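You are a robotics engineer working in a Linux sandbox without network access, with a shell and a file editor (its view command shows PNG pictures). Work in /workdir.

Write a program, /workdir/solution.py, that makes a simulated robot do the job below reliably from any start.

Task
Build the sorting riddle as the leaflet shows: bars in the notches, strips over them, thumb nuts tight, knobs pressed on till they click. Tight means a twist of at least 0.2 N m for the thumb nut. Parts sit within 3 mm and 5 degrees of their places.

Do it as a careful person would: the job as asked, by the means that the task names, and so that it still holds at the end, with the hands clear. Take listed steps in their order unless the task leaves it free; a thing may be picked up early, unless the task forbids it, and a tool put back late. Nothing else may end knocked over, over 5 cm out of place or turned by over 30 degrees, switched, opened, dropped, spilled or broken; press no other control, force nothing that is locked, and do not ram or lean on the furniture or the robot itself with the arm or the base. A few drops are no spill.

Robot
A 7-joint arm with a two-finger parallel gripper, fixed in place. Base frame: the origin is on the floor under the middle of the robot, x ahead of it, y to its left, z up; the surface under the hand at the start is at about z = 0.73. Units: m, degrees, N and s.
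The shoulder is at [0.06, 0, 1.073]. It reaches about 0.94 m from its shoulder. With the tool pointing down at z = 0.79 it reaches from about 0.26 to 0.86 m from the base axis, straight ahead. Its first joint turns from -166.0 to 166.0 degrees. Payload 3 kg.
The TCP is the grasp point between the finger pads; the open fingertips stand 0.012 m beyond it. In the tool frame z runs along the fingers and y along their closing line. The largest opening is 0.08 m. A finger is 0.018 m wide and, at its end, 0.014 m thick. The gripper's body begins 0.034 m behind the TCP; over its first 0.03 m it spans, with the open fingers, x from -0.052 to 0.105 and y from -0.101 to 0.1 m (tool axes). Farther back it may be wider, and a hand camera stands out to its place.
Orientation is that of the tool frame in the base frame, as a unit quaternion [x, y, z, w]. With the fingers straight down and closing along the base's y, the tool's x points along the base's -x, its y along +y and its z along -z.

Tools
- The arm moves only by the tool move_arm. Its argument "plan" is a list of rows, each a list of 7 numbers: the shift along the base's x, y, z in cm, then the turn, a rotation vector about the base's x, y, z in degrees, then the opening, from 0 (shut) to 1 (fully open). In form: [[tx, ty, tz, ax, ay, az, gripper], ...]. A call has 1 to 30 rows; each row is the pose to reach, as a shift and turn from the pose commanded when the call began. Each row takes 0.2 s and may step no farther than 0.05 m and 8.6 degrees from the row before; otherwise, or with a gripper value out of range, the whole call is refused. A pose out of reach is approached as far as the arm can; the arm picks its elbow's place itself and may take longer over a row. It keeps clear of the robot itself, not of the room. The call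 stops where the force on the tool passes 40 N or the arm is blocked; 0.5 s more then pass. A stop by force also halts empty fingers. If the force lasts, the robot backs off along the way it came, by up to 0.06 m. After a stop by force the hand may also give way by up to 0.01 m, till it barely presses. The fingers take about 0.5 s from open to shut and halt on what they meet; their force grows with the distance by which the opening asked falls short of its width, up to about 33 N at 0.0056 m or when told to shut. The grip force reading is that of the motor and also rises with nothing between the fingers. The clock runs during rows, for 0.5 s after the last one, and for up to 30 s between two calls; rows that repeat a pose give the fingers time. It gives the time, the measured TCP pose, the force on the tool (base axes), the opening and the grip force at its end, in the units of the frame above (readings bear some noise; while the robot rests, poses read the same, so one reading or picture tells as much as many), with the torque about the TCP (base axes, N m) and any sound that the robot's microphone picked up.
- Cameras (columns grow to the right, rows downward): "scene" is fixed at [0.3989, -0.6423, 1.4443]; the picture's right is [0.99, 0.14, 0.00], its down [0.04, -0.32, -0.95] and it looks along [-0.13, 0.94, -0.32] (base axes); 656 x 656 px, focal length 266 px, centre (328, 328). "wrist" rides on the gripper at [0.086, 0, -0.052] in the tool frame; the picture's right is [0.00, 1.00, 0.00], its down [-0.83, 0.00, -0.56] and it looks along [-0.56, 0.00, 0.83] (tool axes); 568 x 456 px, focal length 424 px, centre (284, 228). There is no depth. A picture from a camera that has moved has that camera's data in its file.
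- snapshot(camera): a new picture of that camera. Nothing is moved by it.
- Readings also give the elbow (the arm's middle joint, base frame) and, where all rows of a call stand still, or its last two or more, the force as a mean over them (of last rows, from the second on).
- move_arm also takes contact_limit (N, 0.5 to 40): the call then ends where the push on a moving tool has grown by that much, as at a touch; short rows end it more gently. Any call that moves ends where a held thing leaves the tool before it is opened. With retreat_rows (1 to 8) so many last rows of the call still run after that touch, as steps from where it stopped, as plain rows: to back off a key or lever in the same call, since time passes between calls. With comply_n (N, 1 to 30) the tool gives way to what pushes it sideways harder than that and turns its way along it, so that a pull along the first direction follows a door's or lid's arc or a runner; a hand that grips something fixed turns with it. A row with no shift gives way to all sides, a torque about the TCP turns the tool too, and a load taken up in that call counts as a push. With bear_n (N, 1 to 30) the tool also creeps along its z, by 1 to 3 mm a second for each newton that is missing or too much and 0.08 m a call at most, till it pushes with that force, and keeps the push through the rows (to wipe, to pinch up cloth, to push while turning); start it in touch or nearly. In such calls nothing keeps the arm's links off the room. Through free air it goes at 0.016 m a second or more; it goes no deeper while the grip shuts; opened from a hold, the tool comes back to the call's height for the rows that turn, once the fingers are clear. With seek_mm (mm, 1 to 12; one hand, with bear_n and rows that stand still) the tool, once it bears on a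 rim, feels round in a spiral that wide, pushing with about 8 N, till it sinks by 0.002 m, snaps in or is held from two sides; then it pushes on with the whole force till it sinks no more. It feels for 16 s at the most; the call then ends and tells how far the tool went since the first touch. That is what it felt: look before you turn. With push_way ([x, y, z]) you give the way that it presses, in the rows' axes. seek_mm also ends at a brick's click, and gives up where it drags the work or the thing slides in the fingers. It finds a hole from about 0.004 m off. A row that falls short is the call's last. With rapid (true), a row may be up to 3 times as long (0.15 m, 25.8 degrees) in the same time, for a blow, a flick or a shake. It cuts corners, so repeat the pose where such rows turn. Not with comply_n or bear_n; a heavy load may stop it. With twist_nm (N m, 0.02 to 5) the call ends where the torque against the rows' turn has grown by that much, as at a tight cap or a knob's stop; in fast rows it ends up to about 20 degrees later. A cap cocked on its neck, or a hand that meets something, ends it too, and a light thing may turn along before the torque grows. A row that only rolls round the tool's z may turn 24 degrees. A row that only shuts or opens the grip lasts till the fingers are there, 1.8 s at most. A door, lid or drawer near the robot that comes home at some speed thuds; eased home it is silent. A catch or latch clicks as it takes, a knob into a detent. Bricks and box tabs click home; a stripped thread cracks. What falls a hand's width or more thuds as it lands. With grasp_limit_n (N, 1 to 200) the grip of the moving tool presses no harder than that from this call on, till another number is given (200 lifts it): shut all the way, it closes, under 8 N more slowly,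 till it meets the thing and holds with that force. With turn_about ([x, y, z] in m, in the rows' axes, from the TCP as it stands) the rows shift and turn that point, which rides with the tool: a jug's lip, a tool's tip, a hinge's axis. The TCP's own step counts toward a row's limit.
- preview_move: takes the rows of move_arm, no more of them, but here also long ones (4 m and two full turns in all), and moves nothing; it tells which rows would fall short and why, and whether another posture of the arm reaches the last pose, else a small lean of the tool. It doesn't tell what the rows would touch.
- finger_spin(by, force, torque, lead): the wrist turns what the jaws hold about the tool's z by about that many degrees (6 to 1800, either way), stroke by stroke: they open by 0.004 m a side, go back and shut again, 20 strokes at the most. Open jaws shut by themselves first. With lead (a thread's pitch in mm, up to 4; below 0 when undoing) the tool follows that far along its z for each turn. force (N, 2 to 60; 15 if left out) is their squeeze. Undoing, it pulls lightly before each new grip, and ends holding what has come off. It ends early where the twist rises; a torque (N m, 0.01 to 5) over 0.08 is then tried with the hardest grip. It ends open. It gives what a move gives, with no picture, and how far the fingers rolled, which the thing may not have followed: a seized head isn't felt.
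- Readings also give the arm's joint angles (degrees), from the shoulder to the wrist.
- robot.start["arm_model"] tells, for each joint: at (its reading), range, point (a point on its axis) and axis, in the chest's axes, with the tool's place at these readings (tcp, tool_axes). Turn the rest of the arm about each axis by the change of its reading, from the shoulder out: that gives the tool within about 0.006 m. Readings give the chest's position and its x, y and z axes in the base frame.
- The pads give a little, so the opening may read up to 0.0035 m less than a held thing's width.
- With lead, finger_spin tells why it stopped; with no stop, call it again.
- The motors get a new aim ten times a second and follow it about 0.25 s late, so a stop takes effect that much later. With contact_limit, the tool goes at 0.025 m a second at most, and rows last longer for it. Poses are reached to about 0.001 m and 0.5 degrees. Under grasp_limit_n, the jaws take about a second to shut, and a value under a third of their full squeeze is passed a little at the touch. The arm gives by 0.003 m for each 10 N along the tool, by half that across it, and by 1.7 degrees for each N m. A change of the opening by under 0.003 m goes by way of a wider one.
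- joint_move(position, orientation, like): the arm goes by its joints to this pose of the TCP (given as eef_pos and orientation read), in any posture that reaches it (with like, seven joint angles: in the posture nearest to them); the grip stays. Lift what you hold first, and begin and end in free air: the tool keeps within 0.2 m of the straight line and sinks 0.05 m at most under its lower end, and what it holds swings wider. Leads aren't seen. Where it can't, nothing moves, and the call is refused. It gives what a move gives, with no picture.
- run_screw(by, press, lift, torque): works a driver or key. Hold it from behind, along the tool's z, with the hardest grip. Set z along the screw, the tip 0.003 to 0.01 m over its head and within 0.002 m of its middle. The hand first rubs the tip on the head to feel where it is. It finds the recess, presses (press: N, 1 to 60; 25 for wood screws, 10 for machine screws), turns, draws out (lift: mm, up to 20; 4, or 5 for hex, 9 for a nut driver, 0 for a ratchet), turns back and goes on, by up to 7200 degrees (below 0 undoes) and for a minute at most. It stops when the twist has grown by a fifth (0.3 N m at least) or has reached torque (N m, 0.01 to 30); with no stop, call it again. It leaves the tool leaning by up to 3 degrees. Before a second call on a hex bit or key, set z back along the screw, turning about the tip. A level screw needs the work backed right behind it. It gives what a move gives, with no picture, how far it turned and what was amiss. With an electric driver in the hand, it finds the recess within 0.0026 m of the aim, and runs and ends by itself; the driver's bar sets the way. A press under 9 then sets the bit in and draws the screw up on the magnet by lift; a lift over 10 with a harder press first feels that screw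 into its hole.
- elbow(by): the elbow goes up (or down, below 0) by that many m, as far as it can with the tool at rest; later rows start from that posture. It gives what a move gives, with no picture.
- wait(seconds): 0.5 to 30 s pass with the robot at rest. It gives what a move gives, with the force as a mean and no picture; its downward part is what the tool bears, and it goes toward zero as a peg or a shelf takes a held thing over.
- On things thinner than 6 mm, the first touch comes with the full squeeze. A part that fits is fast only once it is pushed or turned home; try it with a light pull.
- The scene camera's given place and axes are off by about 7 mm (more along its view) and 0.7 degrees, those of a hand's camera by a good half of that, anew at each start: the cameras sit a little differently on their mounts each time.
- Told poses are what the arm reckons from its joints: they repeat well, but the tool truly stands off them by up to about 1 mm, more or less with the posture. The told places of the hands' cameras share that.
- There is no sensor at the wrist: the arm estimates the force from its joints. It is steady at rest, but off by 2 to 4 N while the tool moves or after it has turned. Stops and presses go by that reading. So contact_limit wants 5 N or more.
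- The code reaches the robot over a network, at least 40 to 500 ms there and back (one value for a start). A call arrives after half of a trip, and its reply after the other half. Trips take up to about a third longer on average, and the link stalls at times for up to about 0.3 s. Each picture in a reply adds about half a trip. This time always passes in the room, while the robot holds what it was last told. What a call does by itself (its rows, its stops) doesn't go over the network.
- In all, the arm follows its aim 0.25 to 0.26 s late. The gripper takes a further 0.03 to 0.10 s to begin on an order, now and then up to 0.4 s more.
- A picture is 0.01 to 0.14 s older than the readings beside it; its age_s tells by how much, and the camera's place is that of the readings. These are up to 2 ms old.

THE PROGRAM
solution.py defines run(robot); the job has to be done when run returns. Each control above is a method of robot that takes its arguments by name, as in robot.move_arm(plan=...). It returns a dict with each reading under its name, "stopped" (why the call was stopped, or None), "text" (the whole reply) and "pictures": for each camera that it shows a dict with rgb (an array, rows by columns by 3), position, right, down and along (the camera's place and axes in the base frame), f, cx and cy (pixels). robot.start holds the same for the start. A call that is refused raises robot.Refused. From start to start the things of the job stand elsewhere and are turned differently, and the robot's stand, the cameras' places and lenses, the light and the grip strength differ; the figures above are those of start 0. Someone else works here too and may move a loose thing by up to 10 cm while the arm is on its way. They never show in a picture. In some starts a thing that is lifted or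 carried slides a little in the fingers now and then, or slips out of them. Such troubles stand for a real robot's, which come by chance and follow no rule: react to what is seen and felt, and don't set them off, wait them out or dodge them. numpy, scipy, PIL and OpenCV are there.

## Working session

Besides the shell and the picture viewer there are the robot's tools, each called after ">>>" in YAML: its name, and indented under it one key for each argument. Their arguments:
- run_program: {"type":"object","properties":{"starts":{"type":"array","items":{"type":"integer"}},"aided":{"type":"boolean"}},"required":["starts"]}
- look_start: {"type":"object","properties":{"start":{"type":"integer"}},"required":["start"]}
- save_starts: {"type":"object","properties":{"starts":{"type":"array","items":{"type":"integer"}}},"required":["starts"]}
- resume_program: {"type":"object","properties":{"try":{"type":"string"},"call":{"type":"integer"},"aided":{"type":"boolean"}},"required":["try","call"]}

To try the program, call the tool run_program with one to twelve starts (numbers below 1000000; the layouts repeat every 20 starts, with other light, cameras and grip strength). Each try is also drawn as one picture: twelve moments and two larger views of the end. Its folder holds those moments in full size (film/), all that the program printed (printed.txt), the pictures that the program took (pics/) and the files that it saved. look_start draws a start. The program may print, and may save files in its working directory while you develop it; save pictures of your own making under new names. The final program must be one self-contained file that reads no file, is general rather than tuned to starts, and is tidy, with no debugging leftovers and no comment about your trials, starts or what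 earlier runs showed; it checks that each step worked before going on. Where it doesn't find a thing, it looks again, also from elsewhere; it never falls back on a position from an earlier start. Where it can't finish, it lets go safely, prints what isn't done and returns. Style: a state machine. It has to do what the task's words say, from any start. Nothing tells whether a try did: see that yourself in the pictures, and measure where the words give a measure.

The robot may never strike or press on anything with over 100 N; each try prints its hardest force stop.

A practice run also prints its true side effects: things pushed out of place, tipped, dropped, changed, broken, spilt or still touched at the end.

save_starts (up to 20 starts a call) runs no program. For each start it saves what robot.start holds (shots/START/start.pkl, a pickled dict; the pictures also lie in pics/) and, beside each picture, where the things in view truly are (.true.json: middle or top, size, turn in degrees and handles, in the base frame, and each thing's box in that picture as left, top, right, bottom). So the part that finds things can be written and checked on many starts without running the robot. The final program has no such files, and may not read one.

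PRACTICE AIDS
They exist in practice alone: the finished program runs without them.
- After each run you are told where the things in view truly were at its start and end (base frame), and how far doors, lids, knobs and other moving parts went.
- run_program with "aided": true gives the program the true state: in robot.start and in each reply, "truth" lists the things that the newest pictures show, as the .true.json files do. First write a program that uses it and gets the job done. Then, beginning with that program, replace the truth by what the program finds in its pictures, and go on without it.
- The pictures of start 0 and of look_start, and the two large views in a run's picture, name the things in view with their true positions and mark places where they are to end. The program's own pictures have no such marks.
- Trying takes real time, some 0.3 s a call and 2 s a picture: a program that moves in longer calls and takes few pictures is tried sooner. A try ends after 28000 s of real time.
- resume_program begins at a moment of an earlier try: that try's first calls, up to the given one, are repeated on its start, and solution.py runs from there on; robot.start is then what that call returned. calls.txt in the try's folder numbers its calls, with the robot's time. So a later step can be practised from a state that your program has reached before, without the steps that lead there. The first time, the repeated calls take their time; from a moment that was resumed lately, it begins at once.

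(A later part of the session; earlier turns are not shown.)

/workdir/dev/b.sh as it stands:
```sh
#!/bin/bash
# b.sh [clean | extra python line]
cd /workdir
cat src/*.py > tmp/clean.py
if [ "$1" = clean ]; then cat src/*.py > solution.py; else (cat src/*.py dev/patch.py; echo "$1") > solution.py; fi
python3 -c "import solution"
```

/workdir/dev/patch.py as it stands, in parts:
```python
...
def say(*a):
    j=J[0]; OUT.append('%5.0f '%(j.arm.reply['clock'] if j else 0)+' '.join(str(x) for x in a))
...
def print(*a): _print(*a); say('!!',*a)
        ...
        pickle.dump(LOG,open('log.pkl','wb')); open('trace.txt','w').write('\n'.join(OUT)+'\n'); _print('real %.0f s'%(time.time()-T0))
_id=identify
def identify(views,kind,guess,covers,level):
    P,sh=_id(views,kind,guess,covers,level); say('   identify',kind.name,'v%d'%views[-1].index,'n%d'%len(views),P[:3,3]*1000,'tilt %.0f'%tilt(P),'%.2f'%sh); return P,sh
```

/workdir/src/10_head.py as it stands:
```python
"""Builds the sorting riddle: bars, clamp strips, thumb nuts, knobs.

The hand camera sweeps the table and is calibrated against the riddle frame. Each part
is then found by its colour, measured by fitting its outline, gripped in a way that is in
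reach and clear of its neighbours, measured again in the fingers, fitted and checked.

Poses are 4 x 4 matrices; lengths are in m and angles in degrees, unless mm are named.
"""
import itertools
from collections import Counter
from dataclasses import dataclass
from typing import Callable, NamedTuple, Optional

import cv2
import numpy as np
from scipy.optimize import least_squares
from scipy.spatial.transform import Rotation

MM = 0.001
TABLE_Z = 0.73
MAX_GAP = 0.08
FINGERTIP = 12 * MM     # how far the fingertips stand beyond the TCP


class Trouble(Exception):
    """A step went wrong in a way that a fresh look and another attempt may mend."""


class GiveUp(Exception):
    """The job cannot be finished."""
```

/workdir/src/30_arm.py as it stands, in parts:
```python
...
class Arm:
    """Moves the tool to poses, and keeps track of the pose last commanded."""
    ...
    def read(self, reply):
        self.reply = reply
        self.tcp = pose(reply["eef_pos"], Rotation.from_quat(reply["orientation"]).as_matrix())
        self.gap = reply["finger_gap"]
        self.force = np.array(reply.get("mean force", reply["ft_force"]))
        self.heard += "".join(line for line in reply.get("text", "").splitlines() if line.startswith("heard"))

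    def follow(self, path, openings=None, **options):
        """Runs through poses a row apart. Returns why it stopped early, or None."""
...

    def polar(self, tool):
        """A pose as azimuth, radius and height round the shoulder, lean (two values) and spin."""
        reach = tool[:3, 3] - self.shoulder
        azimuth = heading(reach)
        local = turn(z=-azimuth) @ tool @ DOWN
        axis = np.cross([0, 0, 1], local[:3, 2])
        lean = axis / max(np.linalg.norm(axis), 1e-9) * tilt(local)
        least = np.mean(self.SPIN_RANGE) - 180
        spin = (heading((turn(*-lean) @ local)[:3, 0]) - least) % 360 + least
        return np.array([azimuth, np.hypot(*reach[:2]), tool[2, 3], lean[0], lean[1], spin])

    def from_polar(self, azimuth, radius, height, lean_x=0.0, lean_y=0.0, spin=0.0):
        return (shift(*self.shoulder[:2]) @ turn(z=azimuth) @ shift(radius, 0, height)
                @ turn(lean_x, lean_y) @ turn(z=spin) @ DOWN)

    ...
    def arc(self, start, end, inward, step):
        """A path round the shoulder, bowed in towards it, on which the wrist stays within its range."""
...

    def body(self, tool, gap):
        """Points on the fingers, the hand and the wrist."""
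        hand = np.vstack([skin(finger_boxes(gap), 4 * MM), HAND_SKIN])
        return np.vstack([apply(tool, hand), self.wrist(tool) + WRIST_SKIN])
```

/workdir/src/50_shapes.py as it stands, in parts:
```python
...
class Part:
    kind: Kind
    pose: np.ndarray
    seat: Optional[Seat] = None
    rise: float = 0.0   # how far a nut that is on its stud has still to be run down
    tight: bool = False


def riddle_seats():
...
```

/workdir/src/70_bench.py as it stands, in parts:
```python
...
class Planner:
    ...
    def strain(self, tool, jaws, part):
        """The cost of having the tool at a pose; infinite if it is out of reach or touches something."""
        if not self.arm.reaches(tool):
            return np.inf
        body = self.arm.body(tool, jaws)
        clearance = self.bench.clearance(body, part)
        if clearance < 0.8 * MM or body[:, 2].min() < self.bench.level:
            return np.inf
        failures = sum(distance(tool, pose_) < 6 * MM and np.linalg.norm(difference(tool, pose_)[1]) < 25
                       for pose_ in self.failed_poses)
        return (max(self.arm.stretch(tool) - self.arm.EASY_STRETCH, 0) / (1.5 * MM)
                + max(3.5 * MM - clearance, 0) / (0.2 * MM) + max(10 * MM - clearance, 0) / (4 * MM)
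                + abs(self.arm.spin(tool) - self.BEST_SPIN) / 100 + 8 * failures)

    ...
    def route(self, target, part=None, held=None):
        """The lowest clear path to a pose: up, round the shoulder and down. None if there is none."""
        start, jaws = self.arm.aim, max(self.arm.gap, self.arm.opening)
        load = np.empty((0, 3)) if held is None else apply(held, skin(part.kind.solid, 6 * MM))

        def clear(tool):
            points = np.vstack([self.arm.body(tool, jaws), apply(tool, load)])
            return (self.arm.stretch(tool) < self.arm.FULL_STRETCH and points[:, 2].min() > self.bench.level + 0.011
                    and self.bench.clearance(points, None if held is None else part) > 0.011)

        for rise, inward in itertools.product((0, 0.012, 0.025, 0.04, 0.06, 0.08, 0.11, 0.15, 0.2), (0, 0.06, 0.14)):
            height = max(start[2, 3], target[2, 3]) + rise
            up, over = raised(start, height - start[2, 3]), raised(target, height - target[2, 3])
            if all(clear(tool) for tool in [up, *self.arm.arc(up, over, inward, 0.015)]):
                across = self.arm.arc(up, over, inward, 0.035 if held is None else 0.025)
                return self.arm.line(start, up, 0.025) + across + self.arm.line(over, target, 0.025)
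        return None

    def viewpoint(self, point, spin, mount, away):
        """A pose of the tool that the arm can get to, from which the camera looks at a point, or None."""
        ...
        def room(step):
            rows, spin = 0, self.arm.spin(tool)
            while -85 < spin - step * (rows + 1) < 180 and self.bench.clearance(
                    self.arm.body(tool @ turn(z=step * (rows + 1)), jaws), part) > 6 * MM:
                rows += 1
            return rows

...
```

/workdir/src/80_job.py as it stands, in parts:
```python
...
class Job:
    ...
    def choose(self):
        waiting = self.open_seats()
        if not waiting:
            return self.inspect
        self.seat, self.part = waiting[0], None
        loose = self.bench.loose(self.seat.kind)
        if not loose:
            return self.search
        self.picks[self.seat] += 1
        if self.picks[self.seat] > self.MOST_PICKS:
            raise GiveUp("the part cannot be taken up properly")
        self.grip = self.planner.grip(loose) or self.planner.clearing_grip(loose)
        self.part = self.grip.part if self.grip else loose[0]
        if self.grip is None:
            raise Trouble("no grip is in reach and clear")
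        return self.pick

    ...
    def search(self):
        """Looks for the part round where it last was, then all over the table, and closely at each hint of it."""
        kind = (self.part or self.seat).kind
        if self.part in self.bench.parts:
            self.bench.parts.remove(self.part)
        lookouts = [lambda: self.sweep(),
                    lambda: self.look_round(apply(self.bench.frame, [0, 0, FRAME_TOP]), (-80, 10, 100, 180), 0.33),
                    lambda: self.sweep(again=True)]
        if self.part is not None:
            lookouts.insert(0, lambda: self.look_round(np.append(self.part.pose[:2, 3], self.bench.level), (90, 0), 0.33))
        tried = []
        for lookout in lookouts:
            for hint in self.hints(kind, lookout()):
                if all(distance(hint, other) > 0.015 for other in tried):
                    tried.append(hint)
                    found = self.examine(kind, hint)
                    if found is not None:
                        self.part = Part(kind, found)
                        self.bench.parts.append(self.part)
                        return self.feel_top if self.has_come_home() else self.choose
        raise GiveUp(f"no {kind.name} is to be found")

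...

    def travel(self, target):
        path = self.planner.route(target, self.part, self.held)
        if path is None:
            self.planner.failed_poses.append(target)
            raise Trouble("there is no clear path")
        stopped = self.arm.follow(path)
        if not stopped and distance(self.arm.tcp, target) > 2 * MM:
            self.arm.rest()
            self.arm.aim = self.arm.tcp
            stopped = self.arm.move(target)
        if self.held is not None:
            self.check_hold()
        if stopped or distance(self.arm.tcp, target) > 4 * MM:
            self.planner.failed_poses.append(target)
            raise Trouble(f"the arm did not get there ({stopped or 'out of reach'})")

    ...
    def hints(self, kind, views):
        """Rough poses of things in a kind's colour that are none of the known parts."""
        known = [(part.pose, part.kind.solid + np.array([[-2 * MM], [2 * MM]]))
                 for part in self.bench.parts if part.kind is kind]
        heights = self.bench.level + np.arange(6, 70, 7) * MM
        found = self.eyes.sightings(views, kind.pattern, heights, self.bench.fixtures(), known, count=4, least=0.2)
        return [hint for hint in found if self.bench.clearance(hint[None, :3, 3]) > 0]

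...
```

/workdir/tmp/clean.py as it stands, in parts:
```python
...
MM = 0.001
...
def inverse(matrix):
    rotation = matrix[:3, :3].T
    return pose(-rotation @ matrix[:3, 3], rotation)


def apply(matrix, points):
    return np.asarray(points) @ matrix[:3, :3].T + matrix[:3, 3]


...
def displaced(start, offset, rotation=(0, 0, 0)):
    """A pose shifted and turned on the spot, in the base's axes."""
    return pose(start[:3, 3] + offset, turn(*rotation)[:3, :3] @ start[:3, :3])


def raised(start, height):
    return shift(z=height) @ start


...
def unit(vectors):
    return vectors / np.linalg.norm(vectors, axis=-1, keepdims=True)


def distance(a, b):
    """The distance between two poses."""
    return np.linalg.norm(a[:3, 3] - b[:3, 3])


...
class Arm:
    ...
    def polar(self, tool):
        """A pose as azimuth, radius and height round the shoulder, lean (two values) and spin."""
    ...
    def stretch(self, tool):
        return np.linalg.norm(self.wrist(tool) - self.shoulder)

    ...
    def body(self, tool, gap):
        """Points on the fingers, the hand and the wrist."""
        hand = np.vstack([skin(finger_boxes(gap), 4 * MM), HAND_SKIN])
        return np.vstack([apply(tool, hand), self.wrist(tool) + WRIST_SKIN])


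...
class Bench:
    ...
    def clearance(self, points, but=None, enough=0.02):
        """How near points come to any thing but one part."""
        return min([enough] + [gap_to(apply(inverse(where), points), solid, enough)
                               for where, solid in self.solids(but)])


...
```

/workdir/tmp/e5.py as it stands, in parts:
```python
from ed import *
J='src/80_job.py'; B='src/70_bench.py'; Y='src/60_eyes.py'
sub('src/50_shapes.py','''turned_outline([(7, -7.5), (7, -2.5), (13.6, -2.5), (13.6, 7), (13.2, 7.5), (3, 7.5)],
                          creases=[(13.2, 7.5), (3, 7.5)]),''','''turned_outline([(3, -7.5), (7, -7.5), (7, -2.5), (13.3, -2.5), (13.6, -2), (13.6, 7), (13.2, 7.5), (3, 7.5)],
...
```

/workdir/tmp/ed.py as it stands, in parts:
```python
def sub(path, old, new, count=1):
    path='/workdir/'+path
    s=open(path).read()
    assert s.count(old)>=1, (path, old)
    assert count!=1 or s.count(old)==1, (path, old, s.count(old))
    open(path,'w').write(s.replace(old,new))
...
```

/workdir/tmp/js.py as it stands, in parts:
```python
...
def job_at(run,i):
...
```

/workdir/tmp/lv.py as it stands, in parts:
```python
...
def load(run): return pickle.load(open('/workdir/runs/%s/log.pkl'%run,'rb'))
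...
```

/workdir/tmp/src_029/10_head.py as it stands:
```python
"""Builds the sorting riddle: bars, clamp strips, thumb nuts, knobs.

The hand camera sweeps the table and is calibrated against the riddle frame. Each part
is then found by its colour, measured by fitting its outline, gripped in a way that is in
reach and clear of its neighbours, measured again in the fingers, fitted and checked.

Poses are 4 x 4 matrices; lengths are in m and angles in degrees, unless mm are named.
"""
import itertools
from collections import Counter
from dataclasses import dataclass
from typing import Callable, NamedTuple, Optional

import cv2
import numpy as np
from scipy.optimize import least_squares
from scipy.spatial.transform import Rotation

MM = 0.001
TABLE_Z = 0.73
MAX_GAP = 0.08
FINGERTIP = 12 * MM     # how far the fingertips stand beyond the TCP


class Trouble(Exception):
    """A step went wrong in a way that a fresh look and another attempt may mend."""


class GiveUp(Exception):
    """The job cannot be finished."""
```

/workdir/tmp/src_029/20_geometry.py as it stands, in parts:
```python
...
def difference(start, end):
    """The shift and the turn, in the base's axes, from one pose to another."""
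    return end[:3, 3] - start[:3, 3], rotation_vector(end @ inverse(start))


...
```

```bash
cd /workdir && ls runs/031_start0; head -c 2500 runs/031_start0/printed.txt; python3 - <<'E'
import pickle,glob,numpy as np
from scipy.spatial.transform import Rotation as R
np.set_printoptions(precision=0,suppress=True,linewidth=200)
s=pickle.load(open('shots/0/start.pkl','rb')); m=s['arm_model']
def fk(q):
    T=np.eye(4); P=[]
    for a,a0,p,ax in zip(q,m['at'],m['point'],m['axis']):
        P.append((T@np.r_[p,1])[:3])
        M=np.eye(4); M[:3,:3]=R.from_rotvec(np.array(ax)*(a-a0),degrees=True).as_matrix(); M[:3,3]=p-M[:3,:3]@p; T=T@M
    return np.array(P)
def swivel(q):
    P=fk(q); S,E,W=P[0],P[3],P[4]; n=(W-S)/np.linalg.norm(W-S); e=E-S; e-=n*(e@n); u=np.array([0,0,1.])-n*n[2]; u/=np.linalg.norm(u); v=np.cross(n,u)
    return np.degrees(np.arctan2(e@v,e@u)),E[2]+1.073
for d in sorted(glob.glob('runs/029*'))[:4]+sorted(glob.glob('runs/030*')):
    L=pickle.load(open(d+'/log.pkl','rb'))
    j=np.array([l['joints'] for l in L]); sw=np.array([swivel(q) for q in j])
    print(d,len(L),'swivel:',sw[::max(len(L)//30,1),0],'min elbow z %.2f'%sw[:,1].min())
E
```

```text
calls.txt
film
film.png
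pics
printed.txt
solution.py
{'stopped': None, 'text': 'every row is in reach', 'every row is in reach': '', 'truth': [{'name': 'aluminium bar', 'centre': [0.214, 0.517, 0.753], 'size': [0.01, 0.01, 0.206], 'yaw': 45.0, 'tilt': 90, 'foot_top_z': [0.748, 0.758]}, {'name': 'aluminium bar', 'centre': [0.247, 0.527, 0.753], 'size': [0.01, 0.01, 0.206], 'yaw': 45.0, 'tilt': 90, 'foot_top_z': [0.748, 0.758]}, {'name': 'aluminium bar', 'centre': [0.279, 0.536, 0.753], 'size': [0.01, 0.01, 0.206], 'yaw': 45.0, 'tilt': 90, 'foot_top_z': [0.748, 0.758]}, {'name': 'aluminium bar', 'centre': [0.312, 0.545, 0.753], 'size': [0.01, 0.01, 0.206], 'yaw': 45.0, 'tilt': 90, 'foot_top_z': [0.748, 0.758]}, {'name': 'aluminium bar', 'centre': [0.345, 0.555, 0.753], 'size': [0.01, 0.01, 0.206], 'yaw': 45.0, 'tilt': 90, 'foot_top_z': [0.748, 0.758]}, {'name': 'aluminium bar', 'centre': [0.377, 0.564, 0.753], 'size': [0.01, 0.01, 0.206], 'yaw': 45.0, 'tilt': 90, 'foot_top_z': [0.748, 0.758]}, {'name': 'aluminium bar', 'centre': [0.41, 0.573, 0.753], 'size': [0.01, 0.01, 0.206], 'yaw': 45.0, 'tilt': 90, 'foot_top_z': [0.748, 0.758]}, {'name': 'clamp strip', 'centre': [0.797, 0.008, 0.735], 'size': [0.19, 0.024, 0.01], 'yaw': 125.0, 'tilt': 0, 'foot_top_z': [0.73, 0.74]}, {'name': 'clamp strip', 'centre': [0.533, 0.135, 0.735], 'size': [0.19, 0.024, 0.01], 'yaw': 48.0, 'tilt': 0, 'foot_top_z': [0.73, 0.74]}, {'name': 'thumb nut', 'centre': [0.772, 0.248, 0.737], 'size': [0.026, 0.026, 0.015], 'yaw': -27.0, 'tilt': 0, 'foot_top_z': [0.73, 0.745]}, {'name': 'thumb nut', 'centre': [0.855, 0.142, 0.737], 'size': [0.026, 0.026, 0.015], 'yaw': 79.0, 'tilt': 0, 'foot_top_z': [0.73, 0.745]}, {'name': 'thumb nut', 'centre': [0.884, 0.186, 0.737], 'size': [0.026, 0.026, 0.015], 'yaw': 155.0, 'tilt': 0, 'foot_top_z':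 [0.73, 0.745]}, {'name': 'thumb nut', 'centre': [0.559, 0.041, 0.737], 'size': [0.026, 0.026, 0.015], 'yaw': -70.0, 'tilt': 0, 'foot_top_z': [0.73, 0.745]}, {'name': 'red knob', 'centre': [0.691, 0.21, 0.747], 'size': [0.028, 0.028, 0.034], 'yaw': -76.0, 'tilt': 0, 'foot_top_z': [0.73, 0.764]}, {'name': 'red knob', 'centre': [0.74, 0.319, 0.747], 'size': [0.028, 0.028, 0.034], 'yaw': -119.0, 'tilt': 0, 'foot_top_z': [0.73, 0.764]}, {'name': 'bar rest', 'centre': [0.312, 0.545, 0.741], 'size': [0.15, 0.244, 0.022], 'yaw': -74.0, 'tilt': 0, 'foot_top_z': [0.73, 0.752]}], 'pictures': None}
{'stopped': None, 'text': 'would fall short: row 3 (row 3: the arm is stretched; short by 0.738 m and 61.0 degrees; no clearruns/029_start1 68 swivel: [-6. -3. -1.  1.  4.  6. 10. -1.  4.  3.  5.  4.  4.  7.  5.  5.  7.  6.  7.  2. 19. -1.  4.  1. 10. 11. -0. -7.  6.  6.  5. -7. 11.  3.] min elbow z 1.12
runs/029_start14 66 swivel: [  3.   0.  -2.  -4.  -7. -11. -14.  -4.   7.   2.   1.   3.   5.   4.   6.   6.   6.   7.   7.  -1.  22.  21.   6.   4.  15.  24.   6.  -7.  14.  11.  16.  24.  11.] min elbow z 1.12
runs/029_start16 67 swivel: [  3.  -0.  -2.  -4.  -7. -11. -16.  -2.  11.   2.  10.   4.   4.  10.   5.   6.  15.   7.   7.   7.  24.  20.   7.  16.   9.  -2.  22.  14.  15.  -1.  16.  13.  23.   7.] min elbow z 1.10
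runs/029_start18 66 swivel: [  6.   4.   1.  -2.  -4.  -6. -11.  -3.   1.   1.   1.   3.   3.   3.   3.   3.   4.   4.   5.  -1.  18.  18.   1.  -0.   9.   3.  -5.  -1.   2.  -7.  -2.   2.  -6.] min elbow z 1.26
runs/030_start0 145 swivel: [  5.  -1.  -5. -12.  10.   5.  10.  11.   8.  11.  27.   7.   9.  28.   5.  16.  12.   9.  29. -48. -22. -30. -51. -46. -43. -68. -44. -61. -39. -37. -66. -67. -31. -37. -40. -32. -54.] min elbow z 1.06
runs/030_start13 217 swivel: [-10.   0.  -2.  -1.   1.   6.  14.  -1.  -2.   1.   5.   3.   4.  12.   4.   8.  32.  15.  26. -20. -34. -47. -39. -25. -67. -38. -40. -26. -38. -19. -31.] min elbow z 1.08
runs/030_start16 122 swivel: [  3.  -2.  -7. -16.  11.  10.   5.   6.  17.   7.  24.   9.  11.  16.  13.   8.  18.   8.  23.   8.  19.  16.  23.  20.  29.  14.  28.  22.  26.  43.  32.] min elbow z 1.10
runs/030_start18 108 swivel: [  6.   2.  -2.  -5. -10.  -2.   1.   2.   2.   3.   4.   4.   5.  18.  -3.   1. -49.  11. -13. -34. -51. -55. -33. -60. -31.   9.  24.  12.  26.  34.   9.  24.  12.  26.  30.   8.] min elbow z 1.20
runs/030_start3 276 swivel: [  2. -10.  -1.   5.   4.  19.  18.  14.   7.  25.  50.  50.  39.  39.  49. -36. -52. -42.   2. -25. -58. -38. -22. -36. -29. -34. -41.  -4. -40. -40. -39.] min elbow z 1.07
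runs/030_start7 121 swivel: [-7. -2.  3.  9. 19. 15. 18. 18. 16. 16. 33.  1.  7. 24. 17. 33. 16.  5.  4.  3. 27.  9. 26. 10. 29. 13. 32. 32. 28. 18. 16.] min elbow z 1.06
```

```bash
cd /workdir && python3 - <<'E'
import pickle,numpy as np
L=pickle.load(open('runs/030_start0/log.pkl','rb'))
for l in L[76:100]: print(l['state'],l['joints'],np.round(l['tcp'][:3,3],2))
E
cat src/10_head.py src/20_geometry.py src/30_arm.py > solution.py; cat >> solution.py <<'E'
def run(robot):
    a=Arm(robot)
    def jm(t,like):
        try:
            r=robot.joint_move(position=t[:3,3].tolist(),orientation=Rotation.from_matrix(t[:3,:3]).as_quat().tolist(),like=like)
            a.read(r); a.aim=a.tcp
            print(r['clock'],r['stopped'],r['joint angles'],r['elbow'],np.round(difference(t,a.tcp)[0]*1000,1),np.round(difference(t,a.tcp)[1],2))
        except robot.Refused as e: print('refused',e)
    for az,r,z in ((20,.55,1.15),(-40,.55,1.15),(70,.55,1.15),(20,.6,1.15)):
        t=a.from_polar(az,r,z)
        a.follow(a.arc(a.aim,t,0,.035)); print('at',a.reply['joint angles'])
        jm(t,[az-120,-40,130,100,0,60,0])
        jm(t,[az,10,0,90,0,80,0])
    print(a.reply['text'])
E
```

```text
search [-54.7, -46.8, 76.6, 140.4, 44.9, 73.0, -35.8] [0.43 0.18 0.97]
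search [-56.7, -56.0, 87.4, 145.2, 69.2, 74.0, 11.0] [0.4  0.22 0.89]
search [-53.3, -45.4, 90.4, 147.5, 50.0, 51.8, -94.4] [0.42 0.2  0.89]
search [-41.4, -8.3, 76.9, 155.6, 24.6, 17.9, -197.4] [0.43 0.22 0.89]
pick [-93.4, -30.4, 135.2, 145.3, 60.8, 24.6, -165.6] [0.42 0.21 0.77]
park [-97.4, -31.2, 137.6, 146.7, 68.3, 22.0, -171.5] [0.42 0.18 0.76]
pick [-95.4, -28.7, 134.9, 148.1, 64.2, 22.2, -168.4] [0.42 0.18 0.78]
pick [-96.4, -29.3, 135.0, 147.5, 64.4, 22.5, -169.3] [0.42 0.18 0.77]
line_up [-103.8, -42.1, 131.4, 119.8, 50.3, 40.4, -155.9] [0.57 0.26 0.81]
line_up [-97.3, -44.4, 129.2, 123.5, 50.2, 30.0, -152.8] [0.57 0.26 0.81]
pick [-121.1, -57.2, 132.8, 96.2, 52.3, 50.7, -145.2] [0.69 0.21 0.79]
search [-84.4, -38.2, 105.4, 116.2, 33.0, 55.5, -115.8] [0.59 0.25 0.97]
search [-73.6, -49.6, 92.8, 118.3, 48.0, 78.3, -34.1] [0.51 0.27 0.97]
search [-108.3, -64.9, 107.7, 92.4, 68.7, 81.8, 25.4] [0.67 0.25 0.89]
search [-107.9, -61.1, 113.2, 93.4, 49.4, 68.3, -86.1] [0.68 0.22 0.89]
search [-117.5, -43.9, 133.0, 101.9, 46.0, 43.2, -207.2] [0.7  0.25 0.89]
pick [-124.5, -71.0, 130.8, 68.1, 53.2, 62.9, -131.2] [0.74 0.32 0.79]
line_up [-86.8, -41.7, 125.4, 124.3, 53.8, 42.0, -148.1] [0.5  0.33 0.82]
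check_seat [-86.1, -41.0, 124.0, 124.1, 52.1, 43.3, -147.6] [0.5  0.33 0.83]
pick [-145.6, -76.8, 131.5, 59.3, 80.6, 106.9, 31.1] [0.69 0.23 0.78]
park [-137.0, -61.1, 129.3, 96.1, 70.9, 80.5, -159.6] [0.65 0.09 0.76]
search [-106.7, -56.0, 97.5, 110.4, 50.9, 66.3, -125.3] [0.66 0.03 0.97]
search [-100.1, -64.1, 88.7, 113.0, 58.8, 89.0, -39.3] [0.6  0.08 0.97]
search [-107.9, -71.1, 95.4, 108.0, 76.5, 89.2, 18.1] [0.64 0.1  0.9 ]
```

>>> run_program:
  starts: [0]
  aided: true

```text
start 0: the program ran to its end; ended at 48 s after 13 calls; force stops 0; side effects: none; picture: runs/032_start0/film.png
truly, at the start (base frame, m): aluminium bar middle [0.214, 0.517, 0.753], turned 45.0 degrees; aluminium bar middle [0.247, 0.527, 0.753], turned 45.0 degrees; aluminium bar middle [0.279, 0.536, 0.753], turned 45.0 degrees; aluminium bar middle [0.312, 0.545, 0.753], turned 45.0 degrees; aluminium bar middle [0.345, 0.555, 0.753], turned 45.0 degrees; aluminium bar middle [0.377, 0.564, 0.753], turned 45.0 degrees; aluminium bar middle [0.41, 0.573, 0.753], turned 45.0 degrees; clamp strip middle [0.797, 0.008, 0.735], turned 125.0 degrees; clamp strip middle [0.533, 0.135, 0.735], turned 48.0 degrees; thumb nut middle [0.772, 0.248, 0.737], turned -27.0 degrees; thumb nut middle [0.855, 0.142, 0.737], turned 79.0 degrees; thumb nut middle [0.884, 0.186, 0.737], turned 155.0 degrees; thumb nut middle [0.559, 0.041, 0.737], turned -70.0 degrees; red knob middle [0.691, 0.21, 0.747], turned -76.0 degrees; red knob middle [0.74, 0.319, 0.747], turned -119.0 degrees; bar rest middle [0.312, 0.545, 0.741], turned -74.0 degrees
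truly, at the end (base frame, m): aluminium bar middle [0.214, 0.517, 0.753], turned 45.0 degrees; aluminium bar middle [0.247, 0.527, 0.753], turned 45.0 degrees; aluminium bar middle [0.279, 0.536, 0.753], turned 45.0 degrees; aluminium bar middle [0.312, 0.545, 0.753], turned 45.0 degrees; aluminium bar middle [0.345, 0.555, 0.753], turned 45.0 degrees; aluminium bar middle [0.377, 0.564, 0.753], turned 45.0 degrees; aluminium bar middle [0.41, 0.573, 0.753], turned 45.0 degrees; clamp strip middle [0.797, 0.008, 0.735], turned 125.0 degrees; clamp strip middle [0.533, 0.135, 0.735], turned 48.0 degrees; thumb nut middle [0.772, 0.248, 0.737], turned -27.0 degrees; thumb nut middle [0.855, 0.142, 0.737], turned 79.0 degrees; thumb nut middle [0.884, 0.186, 0.737], turned 155.0 degrees; thumb nut middle [0.559, 0.041, 0.737], turned -70.0 degrees; red knob middle [0.691, 0.21, 0.747], turned -76.0 degrees; red knob middle [0.74, 0.319, 0.747], turned -119.0 degrees; riddle frame middle [0.557, 0.387, 0.757], turned -45.0 degrees
at [37.0, -2.1, -16.8, 109.3, -0.4, 73.0, 0.2]
7.2 None [-87.8, 6.1, 110.4, 109.2, -6.1, 73.1, 4.4] [0.1371, -0.0019, 1.39] [ 0.4  0.2 -0.4] [-0.13  0.09  0.15]
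11.2 None [9.6, -1.9, 10.4, 109.0, 0.1, 73.2, -0.1] [0.1272, 0.0258, 1.3921] [ 0.1  0.2 -0.1] [-0.27  0.19  0.04]
at [-20.0, -2.5, -19.8, 109.8, -0.4, 72.3, 0.4]
18.9 None [-123.5, -13.2, 77.6, 109.2, 13.4, 73.9, -9.7] [0.1571, 0.0011, 1.385] [-0.   0.  -0.1] [-0.08 -0.22 -0.24]
22.0 None [-43.8, -2.3, 3.7, 109.5, 0.2, 72.4, -0.1] [0.1141, -0.044, 1.3921] [ 0.1 -0.1  0.1] [-0.12 -0.32  0.01]
at [16.2, -3.1, 52.8, 108.9, 2.4, 73.3, -1.8]
32.0 None [-39.7, 5.6, 112.0, 109.2, -5.3, 73.3, 3.9] [0.1089, 0.0589, 1.3909] [ 0.1 -0.2 -0.4] [-0.29  0.22  0.05]
35.9 None [57.8, -2.1, 12.0, 109.2, 0.5, 73.0, -0.4] [0.0821, 0.068, 1.3921] [ 0.2  0.2 -0.2] [-0.07  0.09  0.05]
at [29.5, 6.9, -10.1, 98.2, 1.1, 75.0, -0.8]
44.0 None [-103.0, -13.9, 116.9, 97.8, 12.6, 76.3, -8.6] [0.1569, 0.0918, 1.3708] [-0.4 -0.3  0.1] [-0.13  0.09  0.04]
48.3 None [17.1, 6.8, 3.1, 98.3, -0.3, 74.7, 0.5] [0.173, 0.039, 1.377] [ 0.1  0.2 -0.6] [ 0.15 -0.21 -0.3 ]
clock: 48.3
eef_pos: [0.6239, 0.2053, 1.1494]
orientation: [-0.171, 0.985, 0.001, 0.002]
ft_force: [-2.6, -1.2, 1.3]
wrist_torque: [0.11, -0.26, 0.07]
finger_gap: 0.08
grip_force: 0.0
joint angles: [17.1, 6.8, 3.1, 98.3, -0.3, 74.7, 0.5]
elbow: [0.173, 0.039, 1.377]
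chest position: [0.0, -0.0001, 1.0729]
chest axes: [[1.0, 0.0, 0.0], [0.0, 1.0, 0.0], [0.0, 0.0, 1.0]]
```

```bash
cd /workdir && grep -n "!!" runs/030_start0/trace.txt | cut -c1-190 | tail -32; cat tmp/js.py; cat tmp/tr2.py
```

```text
182:  442 !!  examine v49 tilt 17 in frame [47.  67.8 40.4] [('err', array([-0.4,  0.2, -1.2]), 'tilt', 20)]
204:  511 !! INJECT thumb nut 2  8 12
205:  516 !! thumb nut 2: the part is not in the fingers
209:  546 !!  examine v59 tilt 0 in frame [-291.7   61.2    6.3] [('err', array([-0.2,  0.1, -0.1]), 'tilt', 0)]
230:  612 !! INJECT thumb nut 3  11 15
231:  619 !! thumb nut 3: the part is not in the fingers
235:  648 !!  examine v69 tilt 0 in frame [-224.    90.6    6.6] [('err', array([-0.3,  0.4, -0. ]), 'tilt', 0)]
256:  720 !! INJECT thumb nut 4 nasty 7 11
258:  725 !! thumb nut 4: the part is not in the fingers
262:  754 !!  examine v79 tilt 1 in frame [-23.3 220.3   1.2] [('err', array([-0.5,  0.1, -5.3]), 'tilt', 180)]
323:  822 !! INJECT knob 1  6 10
324:  827 !! knob 1: the part is not in the fingers
328:  857 !!  examine v91 tilt 180 in frame [-196.2   16.7   16.5] [('err', array([-0.5, -0.1, -0.1]), 'tilt', 180)]
353:  964 !!  examine v101 tilt 78 in frame [-284.8  146.3   11.8] [('err', array([ 0. ,  0.1, -0.6]), 'tilt', 78)]
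364: 1002 !! INJECT knob 2  2 6
365: 1007 !! knob 2: the part is not in the fingers
369: 1036 !!  examine v109 tilt 0 in frame [-283.8  146.    15.9] [('err', array([ 0.5,  0. , -0.5]), 'tilt', 0)]
404: 1104 !! thumb nut 4: it is no longer in its place
410: 1137 !!  examine v121 NONE in frame [  15.2 -161.5   40.6] [('err', array([113.9,  -4.5, -17.6]), 'tilt', 0)]
414: 1169 !!  examine v124 NONE in frame [   6.9 -138.8   54.6] [('err', array([103.9, -26.5,  -3.6]), 'tilt', 0)]
417: 1201 !!  examine v127 NONE in frame [-102.9  -70.    68.6] [('err', array([ -9.1, -12.5,  10.4]), 'tilt', 0)]
418: 1259 !! thumb nut 4: the arm did not get there (out of reach)
424: 1296 !!  examine v144 NONE in frame [  17.1 -162.1   40.6] [('err', array([112.9,  -2.8, -17.6]), 'tilt', 0)]
425: 1296 !!  examine v144 NONE in frame [   8.8 -139.4   54.6] [('err', array([102.9, -24.8,  -3.6]), 'tilt', 0)]
426: 1296 !!  examine v144 NONE in frame [-102.3  -69.2   68.6] [('err', array([-10.1, -12.8,  10.4]), 'tilt', 0)]
427: 1296 !! thumb nut 4: there is no clear path
430: 1321 !! thumb nut 4: there is no place to look from
433: 1329 !! thumb nut 4: there is no place to look from
436: 1336 !! thumb nut 4: there is no place to look from
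439: 1342 !! thumb nut 4: there is no place to look from
442: 1350 !! thumb nut 4: there is no place to look from
443: 1358 !! Gave up: there is no place to look from. Not done: thumb nut 4.
from lv import *
np.set_printoptions(precision=1,suppress=True)
class R:
    class Refused(Exception): pass
def job_at(run,i):
    L=load(run); e=L[i]
    r=R(); r.start=pickle.load(open('/workdir/shots/%d/start.pkl'%(int(run.split('start')[1])%20),'rb'))
    j=Job(r); b=j.bench; b.frame=e['frame']; b.leaflet=e['leaflet']; b.rest=e['rest']; b.level=.73
    seats={s.name:s for s in j.seats}
    b.parts=[Part(K[k],P,seats.get(s)) for k,P,s,_ in e['parts']]
    j.eyes.mount=e['mount']; j.eyes.table_colour=e['table']; j.arm.aim=j.arm.tcp=e['tcp']; j.arm.gap=e['gap']; j.arm.opening=e['gap']
    n=[i for i,e in enumerate(L) if e['state']=='pick'][0]
    j.table_views=[view(x) for x in L[:n]]
    for v in j.table_views: v.mount=L[n]['mount']
    return j,L
import sys,re,glob
# recovery traces
for d in sorted(glob.glob('/workdir/runs/'+sys.argv[1]+'*')):
    L=open(d+'/trace.txt').read().split('\n'); print('==',d.split('/')[-1]); on=0; last=''; 
    for l in L:
        w=l.split()
        if len(w)<2: continue
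        s=None
        if w[1]=='!!':
            if 'not in the fingers' in l and 'INJECT' in last: continue
            s=re.sub(r"array|np\.float64|[\[\]()',]|in frame",'',l[9:]); s=re.sub(' +',' ',s)[:120]; on=1
        elif w[1]=='identify': s='  id '+' '.join(w[-3:])
        elif w[1]=='held' and on: s='  held lean'+re.sub(' +',' ',l.split(']')[1])+'] gap'+l.split('gap')[1][:7]+re.sub(' +',' ',l.split('polar')[1])
        elif w[1] in('park','nudge_bar'): s='  '+w[1]
        elif w[1]=='line_up': on=0
        elif w[1]=='stop' and ('passed its' in l or 'left' in l or 'blocked' in l): s='  '+l[9:50]
        if s: print(w[0],s); last=s
```

```bash
cd /workdir && sed -n 395,443p runs/030_start0/trace.txt | cut -c1-150; dev/b.sh clean; cd tmp; python3 - <<'E'
from js import *
j,L=job_at('030_start0',144)
print(L[144]['joints'],j.arm.polar(j.arm.aim),j.arm.stretch(j.arm.aim),j.arm.aim[:3,3])
print(j.bench.leaflet[:3,3], j.bench.clearance(j.arm.body(j.arm.aim,.08)))
for k,P,s,_ in L[144]['parts']: print(k,apply(inverse(j.bench.frame),P[:3,3])*1000,s)
for t in L[144]['truth']: print(t['name'],apply(inverse(j.bench.frame),t['centre'])*1000)
E
```

```text
 1091    fit clamp strip v114 n2 [ 0.1  0.3 -0.7] [-0. -0. -0.] 1.00
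 1091    fit thumb nut v114 n2 [-0.3 -0.1 -0.4] [-0.  -0.1  0. ] 0.95
 1091    fit knob v114 n2 [-0.1  0.  -0.2] [0. 0. 0.] 0.97
 1091    fit thumb nut v114 n2 [-0.2 -0.1 -0.4] [ 0.  0. -0.] 0.91
 1091    fit thumb nut v114 n2 [ 0.2 -0.5  0.2] [-0.  -0.1  0. ] 0.94
 1091    fit thumb nut v114 n2 [-0.5 -1.9 -0.9] [-0. -0.  0.] 0.49
 1091    fit knob v114 n2 [ 0.  -0.4 -0.8] [-0. -0. -0.] 1.00
 1104    frame [-0.2 -0.1  0.1] -0.01
 1104    fit thumb nut v116 n2 [-0.4 -0.8  0.3] [ 0.  0. -0.] 0.36
 1104 !! thumb nut 4: it is no longer in its place
 1104 recover thumb nut 4 t1016
 1107 search thumb nut 4 t1018
 1137    identify thumb nut v121 n3 [545.3 518.4 788.7] tilt 3 0.94
 1137    identify thumb nut v121 n3 [728.9 326.8 746.9] tilt 54 0.00
 1137    identify thumb nut v121 n3 [527.3 520.2 769.3] tilt 71 0.61
 1137 !!  examine v121 NONE in frame [  15.2 -161.5   40.6] [('err', array([113.9,  -4.5, -17.6]), 'tilt', 0)]
 1169    identify thumb nut v124 n3 [545.6 518.3 788.9] tilt 2 0.98
 1169    identify thumb nut v124 n3 [532.3 522.  769.1] tilt 83 0.60
 1169    identify thumb nut v124 n3 [400.3 641.  740.9] tilt 147 1.00
 1169 !!  examine v124 NONE in frame [   6.9 -138.8   54.6] [('err', array([103.9, -26.5,  -3.6]), 'tilt', 0)]
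 1201    identify thumb nut v127 n3 [466.9 486.7 769.1] tilt 61 0.76
 1201    identify thumb nut v127 n3 [501.2 400.  786.9] tilt 41 0.81
 1201 !!  examine v127 NONE in frame [-102.9  -70.    68.6] [('err', array([ -9.1, -12.5,  10.4]), 'tilt', 0)]
 1259 !! thumb nut 4: the arm did not get there (out of reach)
 1259 recover thumb nut 4 t1180
 1261 search thumb nut 4 t1181
 1296    identify thumb nut v144 n3 [545.6 518.4 788.5] tilt 2 0.94
 1296    identify thumb nut v144 n3 [734.2 311.2 729.1] tilt 132 0.38
 1296    identify thumb nut v144 n3 [538.5 524.3 780.6] tilt 29 0.48
 1296 !!  examine v144 NONE in frame [  17.1 -162.1   40.6] [('err', array([112.9,  -2.8, -17.6]), 'tilt', 0)]
 1296 !!  examine v144 NONE in frame [   8.8 -139.4   54.6] [('err', array([102.9, -24.8,  -3.6]), 'tilt', 0)]
 1296 !!  examine v144 NONE in frame [-102.3  -69.2   68.6] [('err', array([-10.1, -12.8,  10.4]), 'tilt', 0)]
 1296 !! thumb nut 4: there is no clear path
 1296 recover thumb nut 4 t1232
 1321 search thumb nut 4 t1247
 1321 !! thumb nut 4: there is no place to look from
 1321 recover thumb nut 4 t1253
 1329 search thumb nut 4 t1256
 1329 !! thumb nut 4: there is no place to look from
 1329 recover thumb nut 4 t1262
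 1336 search thumb nut 4 t1265
 1336 !! thumb nut 4: there is no place to look from
 1336 recover thumb nut 4 t1270
 1342 search thumb nut 4 t1273
 1342 !! thumb nut 4: there is no place to look from
 1342 recover thumb nut 4 t1279
 1350 search thumb nut 4 t1282
 1350 !! thumb nut 4: there is no place to look from
 1358 !! Gave up: there is no place to look from. Not done: thumb nut 4.
[-121.7, -73.3, 122.3, 37.7, 61.5, 92.0, 46.1] [ 41.7   0.8   0.9   8.6   4.8 -60.9] 0.7136101434691944 [0.6 0.5 0.9]
[0.7 0.5 0.7] 0.02
bar [-0. 60. 30.] bar 7
bar [  0. -40.  30.] bar 2
bar [  0. -60.  30.] bar 1
bar [-0. 20. 30.] bar 5
bar [-0.  0. 30.] bar 4
bar [-0. 40. 30.] bar 6
bar [ -0. -20.  30.] bar 3
clamp strip [-100.    0.   40.] clamp strip 2
clamp strip [100.  -0.  40.] clamp strip 1
thumb nut [100.   85.   58.8] thumb nut 1
knob [-0.  85.  52.3] knob 1
thumb nut [-100.  -85.   59.] thumb nut 2
thumb nut [100.  -85.   57.7] thumb nut 3
knob [  0.  -85.   52.3] knob 2
aluminium bar [-0.4 59.5 30.2]
aluminium bar [ 0.2 40.4 30.2]
aluminium bar [-0.7 19.9 30.2]
aluminium bar [ 0.5  0.1 30.2]
aluminium bar [ -0.3 -20.4  30.2]
aluminium bar [ -0.5 -40.2  30.2]
aluminium bar [ -0.7 -60.   30.2]
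clamp strip [98.8 -0.  40.2]
clamp strip [-100.6    0.2   40.2]
thumb nut [99.5 84.8 58.2]
thumb nut [-100.6  -85.4   58.2]
thumb nut [ 99.5 -84.9  58.2]
thumb nut [-99.9  85.   52.2]
red knob [ -0.2 -84.8  52.2]
red knob [-0.2 84.9 52.2]
leaflet [ -27.9 -279.   132.2]
```

```bash
cd /workdir/tmp && python3 - <<'E'
from ed import *
# posture
sub('src/30_arm.py','''    def polar(self, tool):''','''    def is_contorted(self):
        """Whether the upper arm has wound so far round that the joints lack room."""
        return abs(self.reply["joint angles"][2]) > 75

    def unwind(self):
        """Brings the elbow back over the shoulder. The tool has to be in free air, and ends where it was."""
        azimuth, *_, spin = self.polar(self.aim).tolist()
        self.read(self.robot.joint_move(position=self.aim[:3, 3].tolist(),
                                        orientation=Rotation.from_matrix(self.aim[:3, :3]).as_quat().tolist(),
                                        like=[azimuth, 10, 0, 90, 0, 80, -spin]))
        self.aim = self.tcp

    def polar(self, tool):''')
sub('src/30_arm.py','''    def body(self, tool, gap):''','''    def lifted(self, tool, height):
        """A pose raised to a height, and drawn in if it would be out of reach there."""
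        tool = raised(tool, height - tool[2, 3])
        excess = max(self.stretch(tool) - self.FULL_STRETCH + 1 * MM, 0)
        return displaced(tool, 1.2 * excess * unit((self.shoulder - tool[:3, 3]) * [1, 1, 0]))

    def body(self, tool, gap):''')
sub('src/70_bench.py','''            height = max(start[2, 3], target[2, 3]) + rise
            up, over = raised(start, height - start[2, 3]), raised(target, height - target[2, 3])
''','''            up, over = (self.arm.lifted(tool, max(start[2, 3], target[2, 3]) + rise) for tool in (start, target))
''')
sub('src/70_bench.py','''        failures = sum(distance(tool, pose_) < 6 * MM and np.linalg.norm(difference(tool, pose_)[1]) < 25
                       for pose_ in self.failed_poses)
''','''        failures = sum(np.linalg.norm(offset[:2]) < 6 * MM and np.linalg.norm(rotation) < 25
                       for offset, rotation in (difference(tool, failed) for failed in self.failed_poses))
''')
sub('src/80_job.py','''    def travel(self, target):
        path = self.planner.route''','''    def travel(self, target):
        if self.held is None and self.arm.is_contorted():
            self.take_route(self.arm.from_polar(self.arm.polar(self.arm.aim)[0], 0.6, 1.15))
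            self.arm.unwind()
        self.take_route(target)

    def take_route(self, target):
        path = self.planner.route''')
# strays first
sub('src/50_shapes.py','''    tight: bool = False
''','''    tight: bool = False
    stray: bool = False     # it fell or was moved, and may be in the way
''')
sub('src/50_shapes.py','''    rise: float = 0.0   # how''','''    rise: float = 0.0       # how''')
sub('src/80_job.py','''            return self.search
        self.picks[self.seat] += 1''','''            return self.search
        loose = [part for part in loose if part.stray] or loose
        self.picks[self.seat] += 1''')
sub('src/80_job.py','self.part = Part(kind, found)\n','self.part = Part(kind, found, stray=True)\n')
sub('src/80_job.py','''        return [hint for hint in found if self.bench.clearance(hint[None, :3, 3]) > 0]''',
'''        return [hint for hint in found if self.bench.clearance(apply(hint, [[0, 0, kind.size[2] / 2]])) > 0]''')
sub('dev/patch.py',"_id=identify\n","""_uw=Arm.unwind
def uw(self):
    a=self.reply['joint angles']; _uw(self); say('!! unwind',a[:3],'->',self.reply['joint angles'][:3])
Arm.unwind=uw
_id=identify
""")
E
cd /workdir; dev/b.sh "INJECT={'thumb nut':1,'knob':1}; NASTY=.5; QUICK=1
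$(cat dev/inject.py)"; cd tmp; python3 - <<'E'
from js import *
j,L=job_at('030_start0',144)
for s in (90,0,180,60,-60): print(j.planner.viewpoint(apply(j.bench.frame,[0,0,.035]),s,j.eyes.mount,.33) is not None)
E
```

```text
True
True
True
True
True
```

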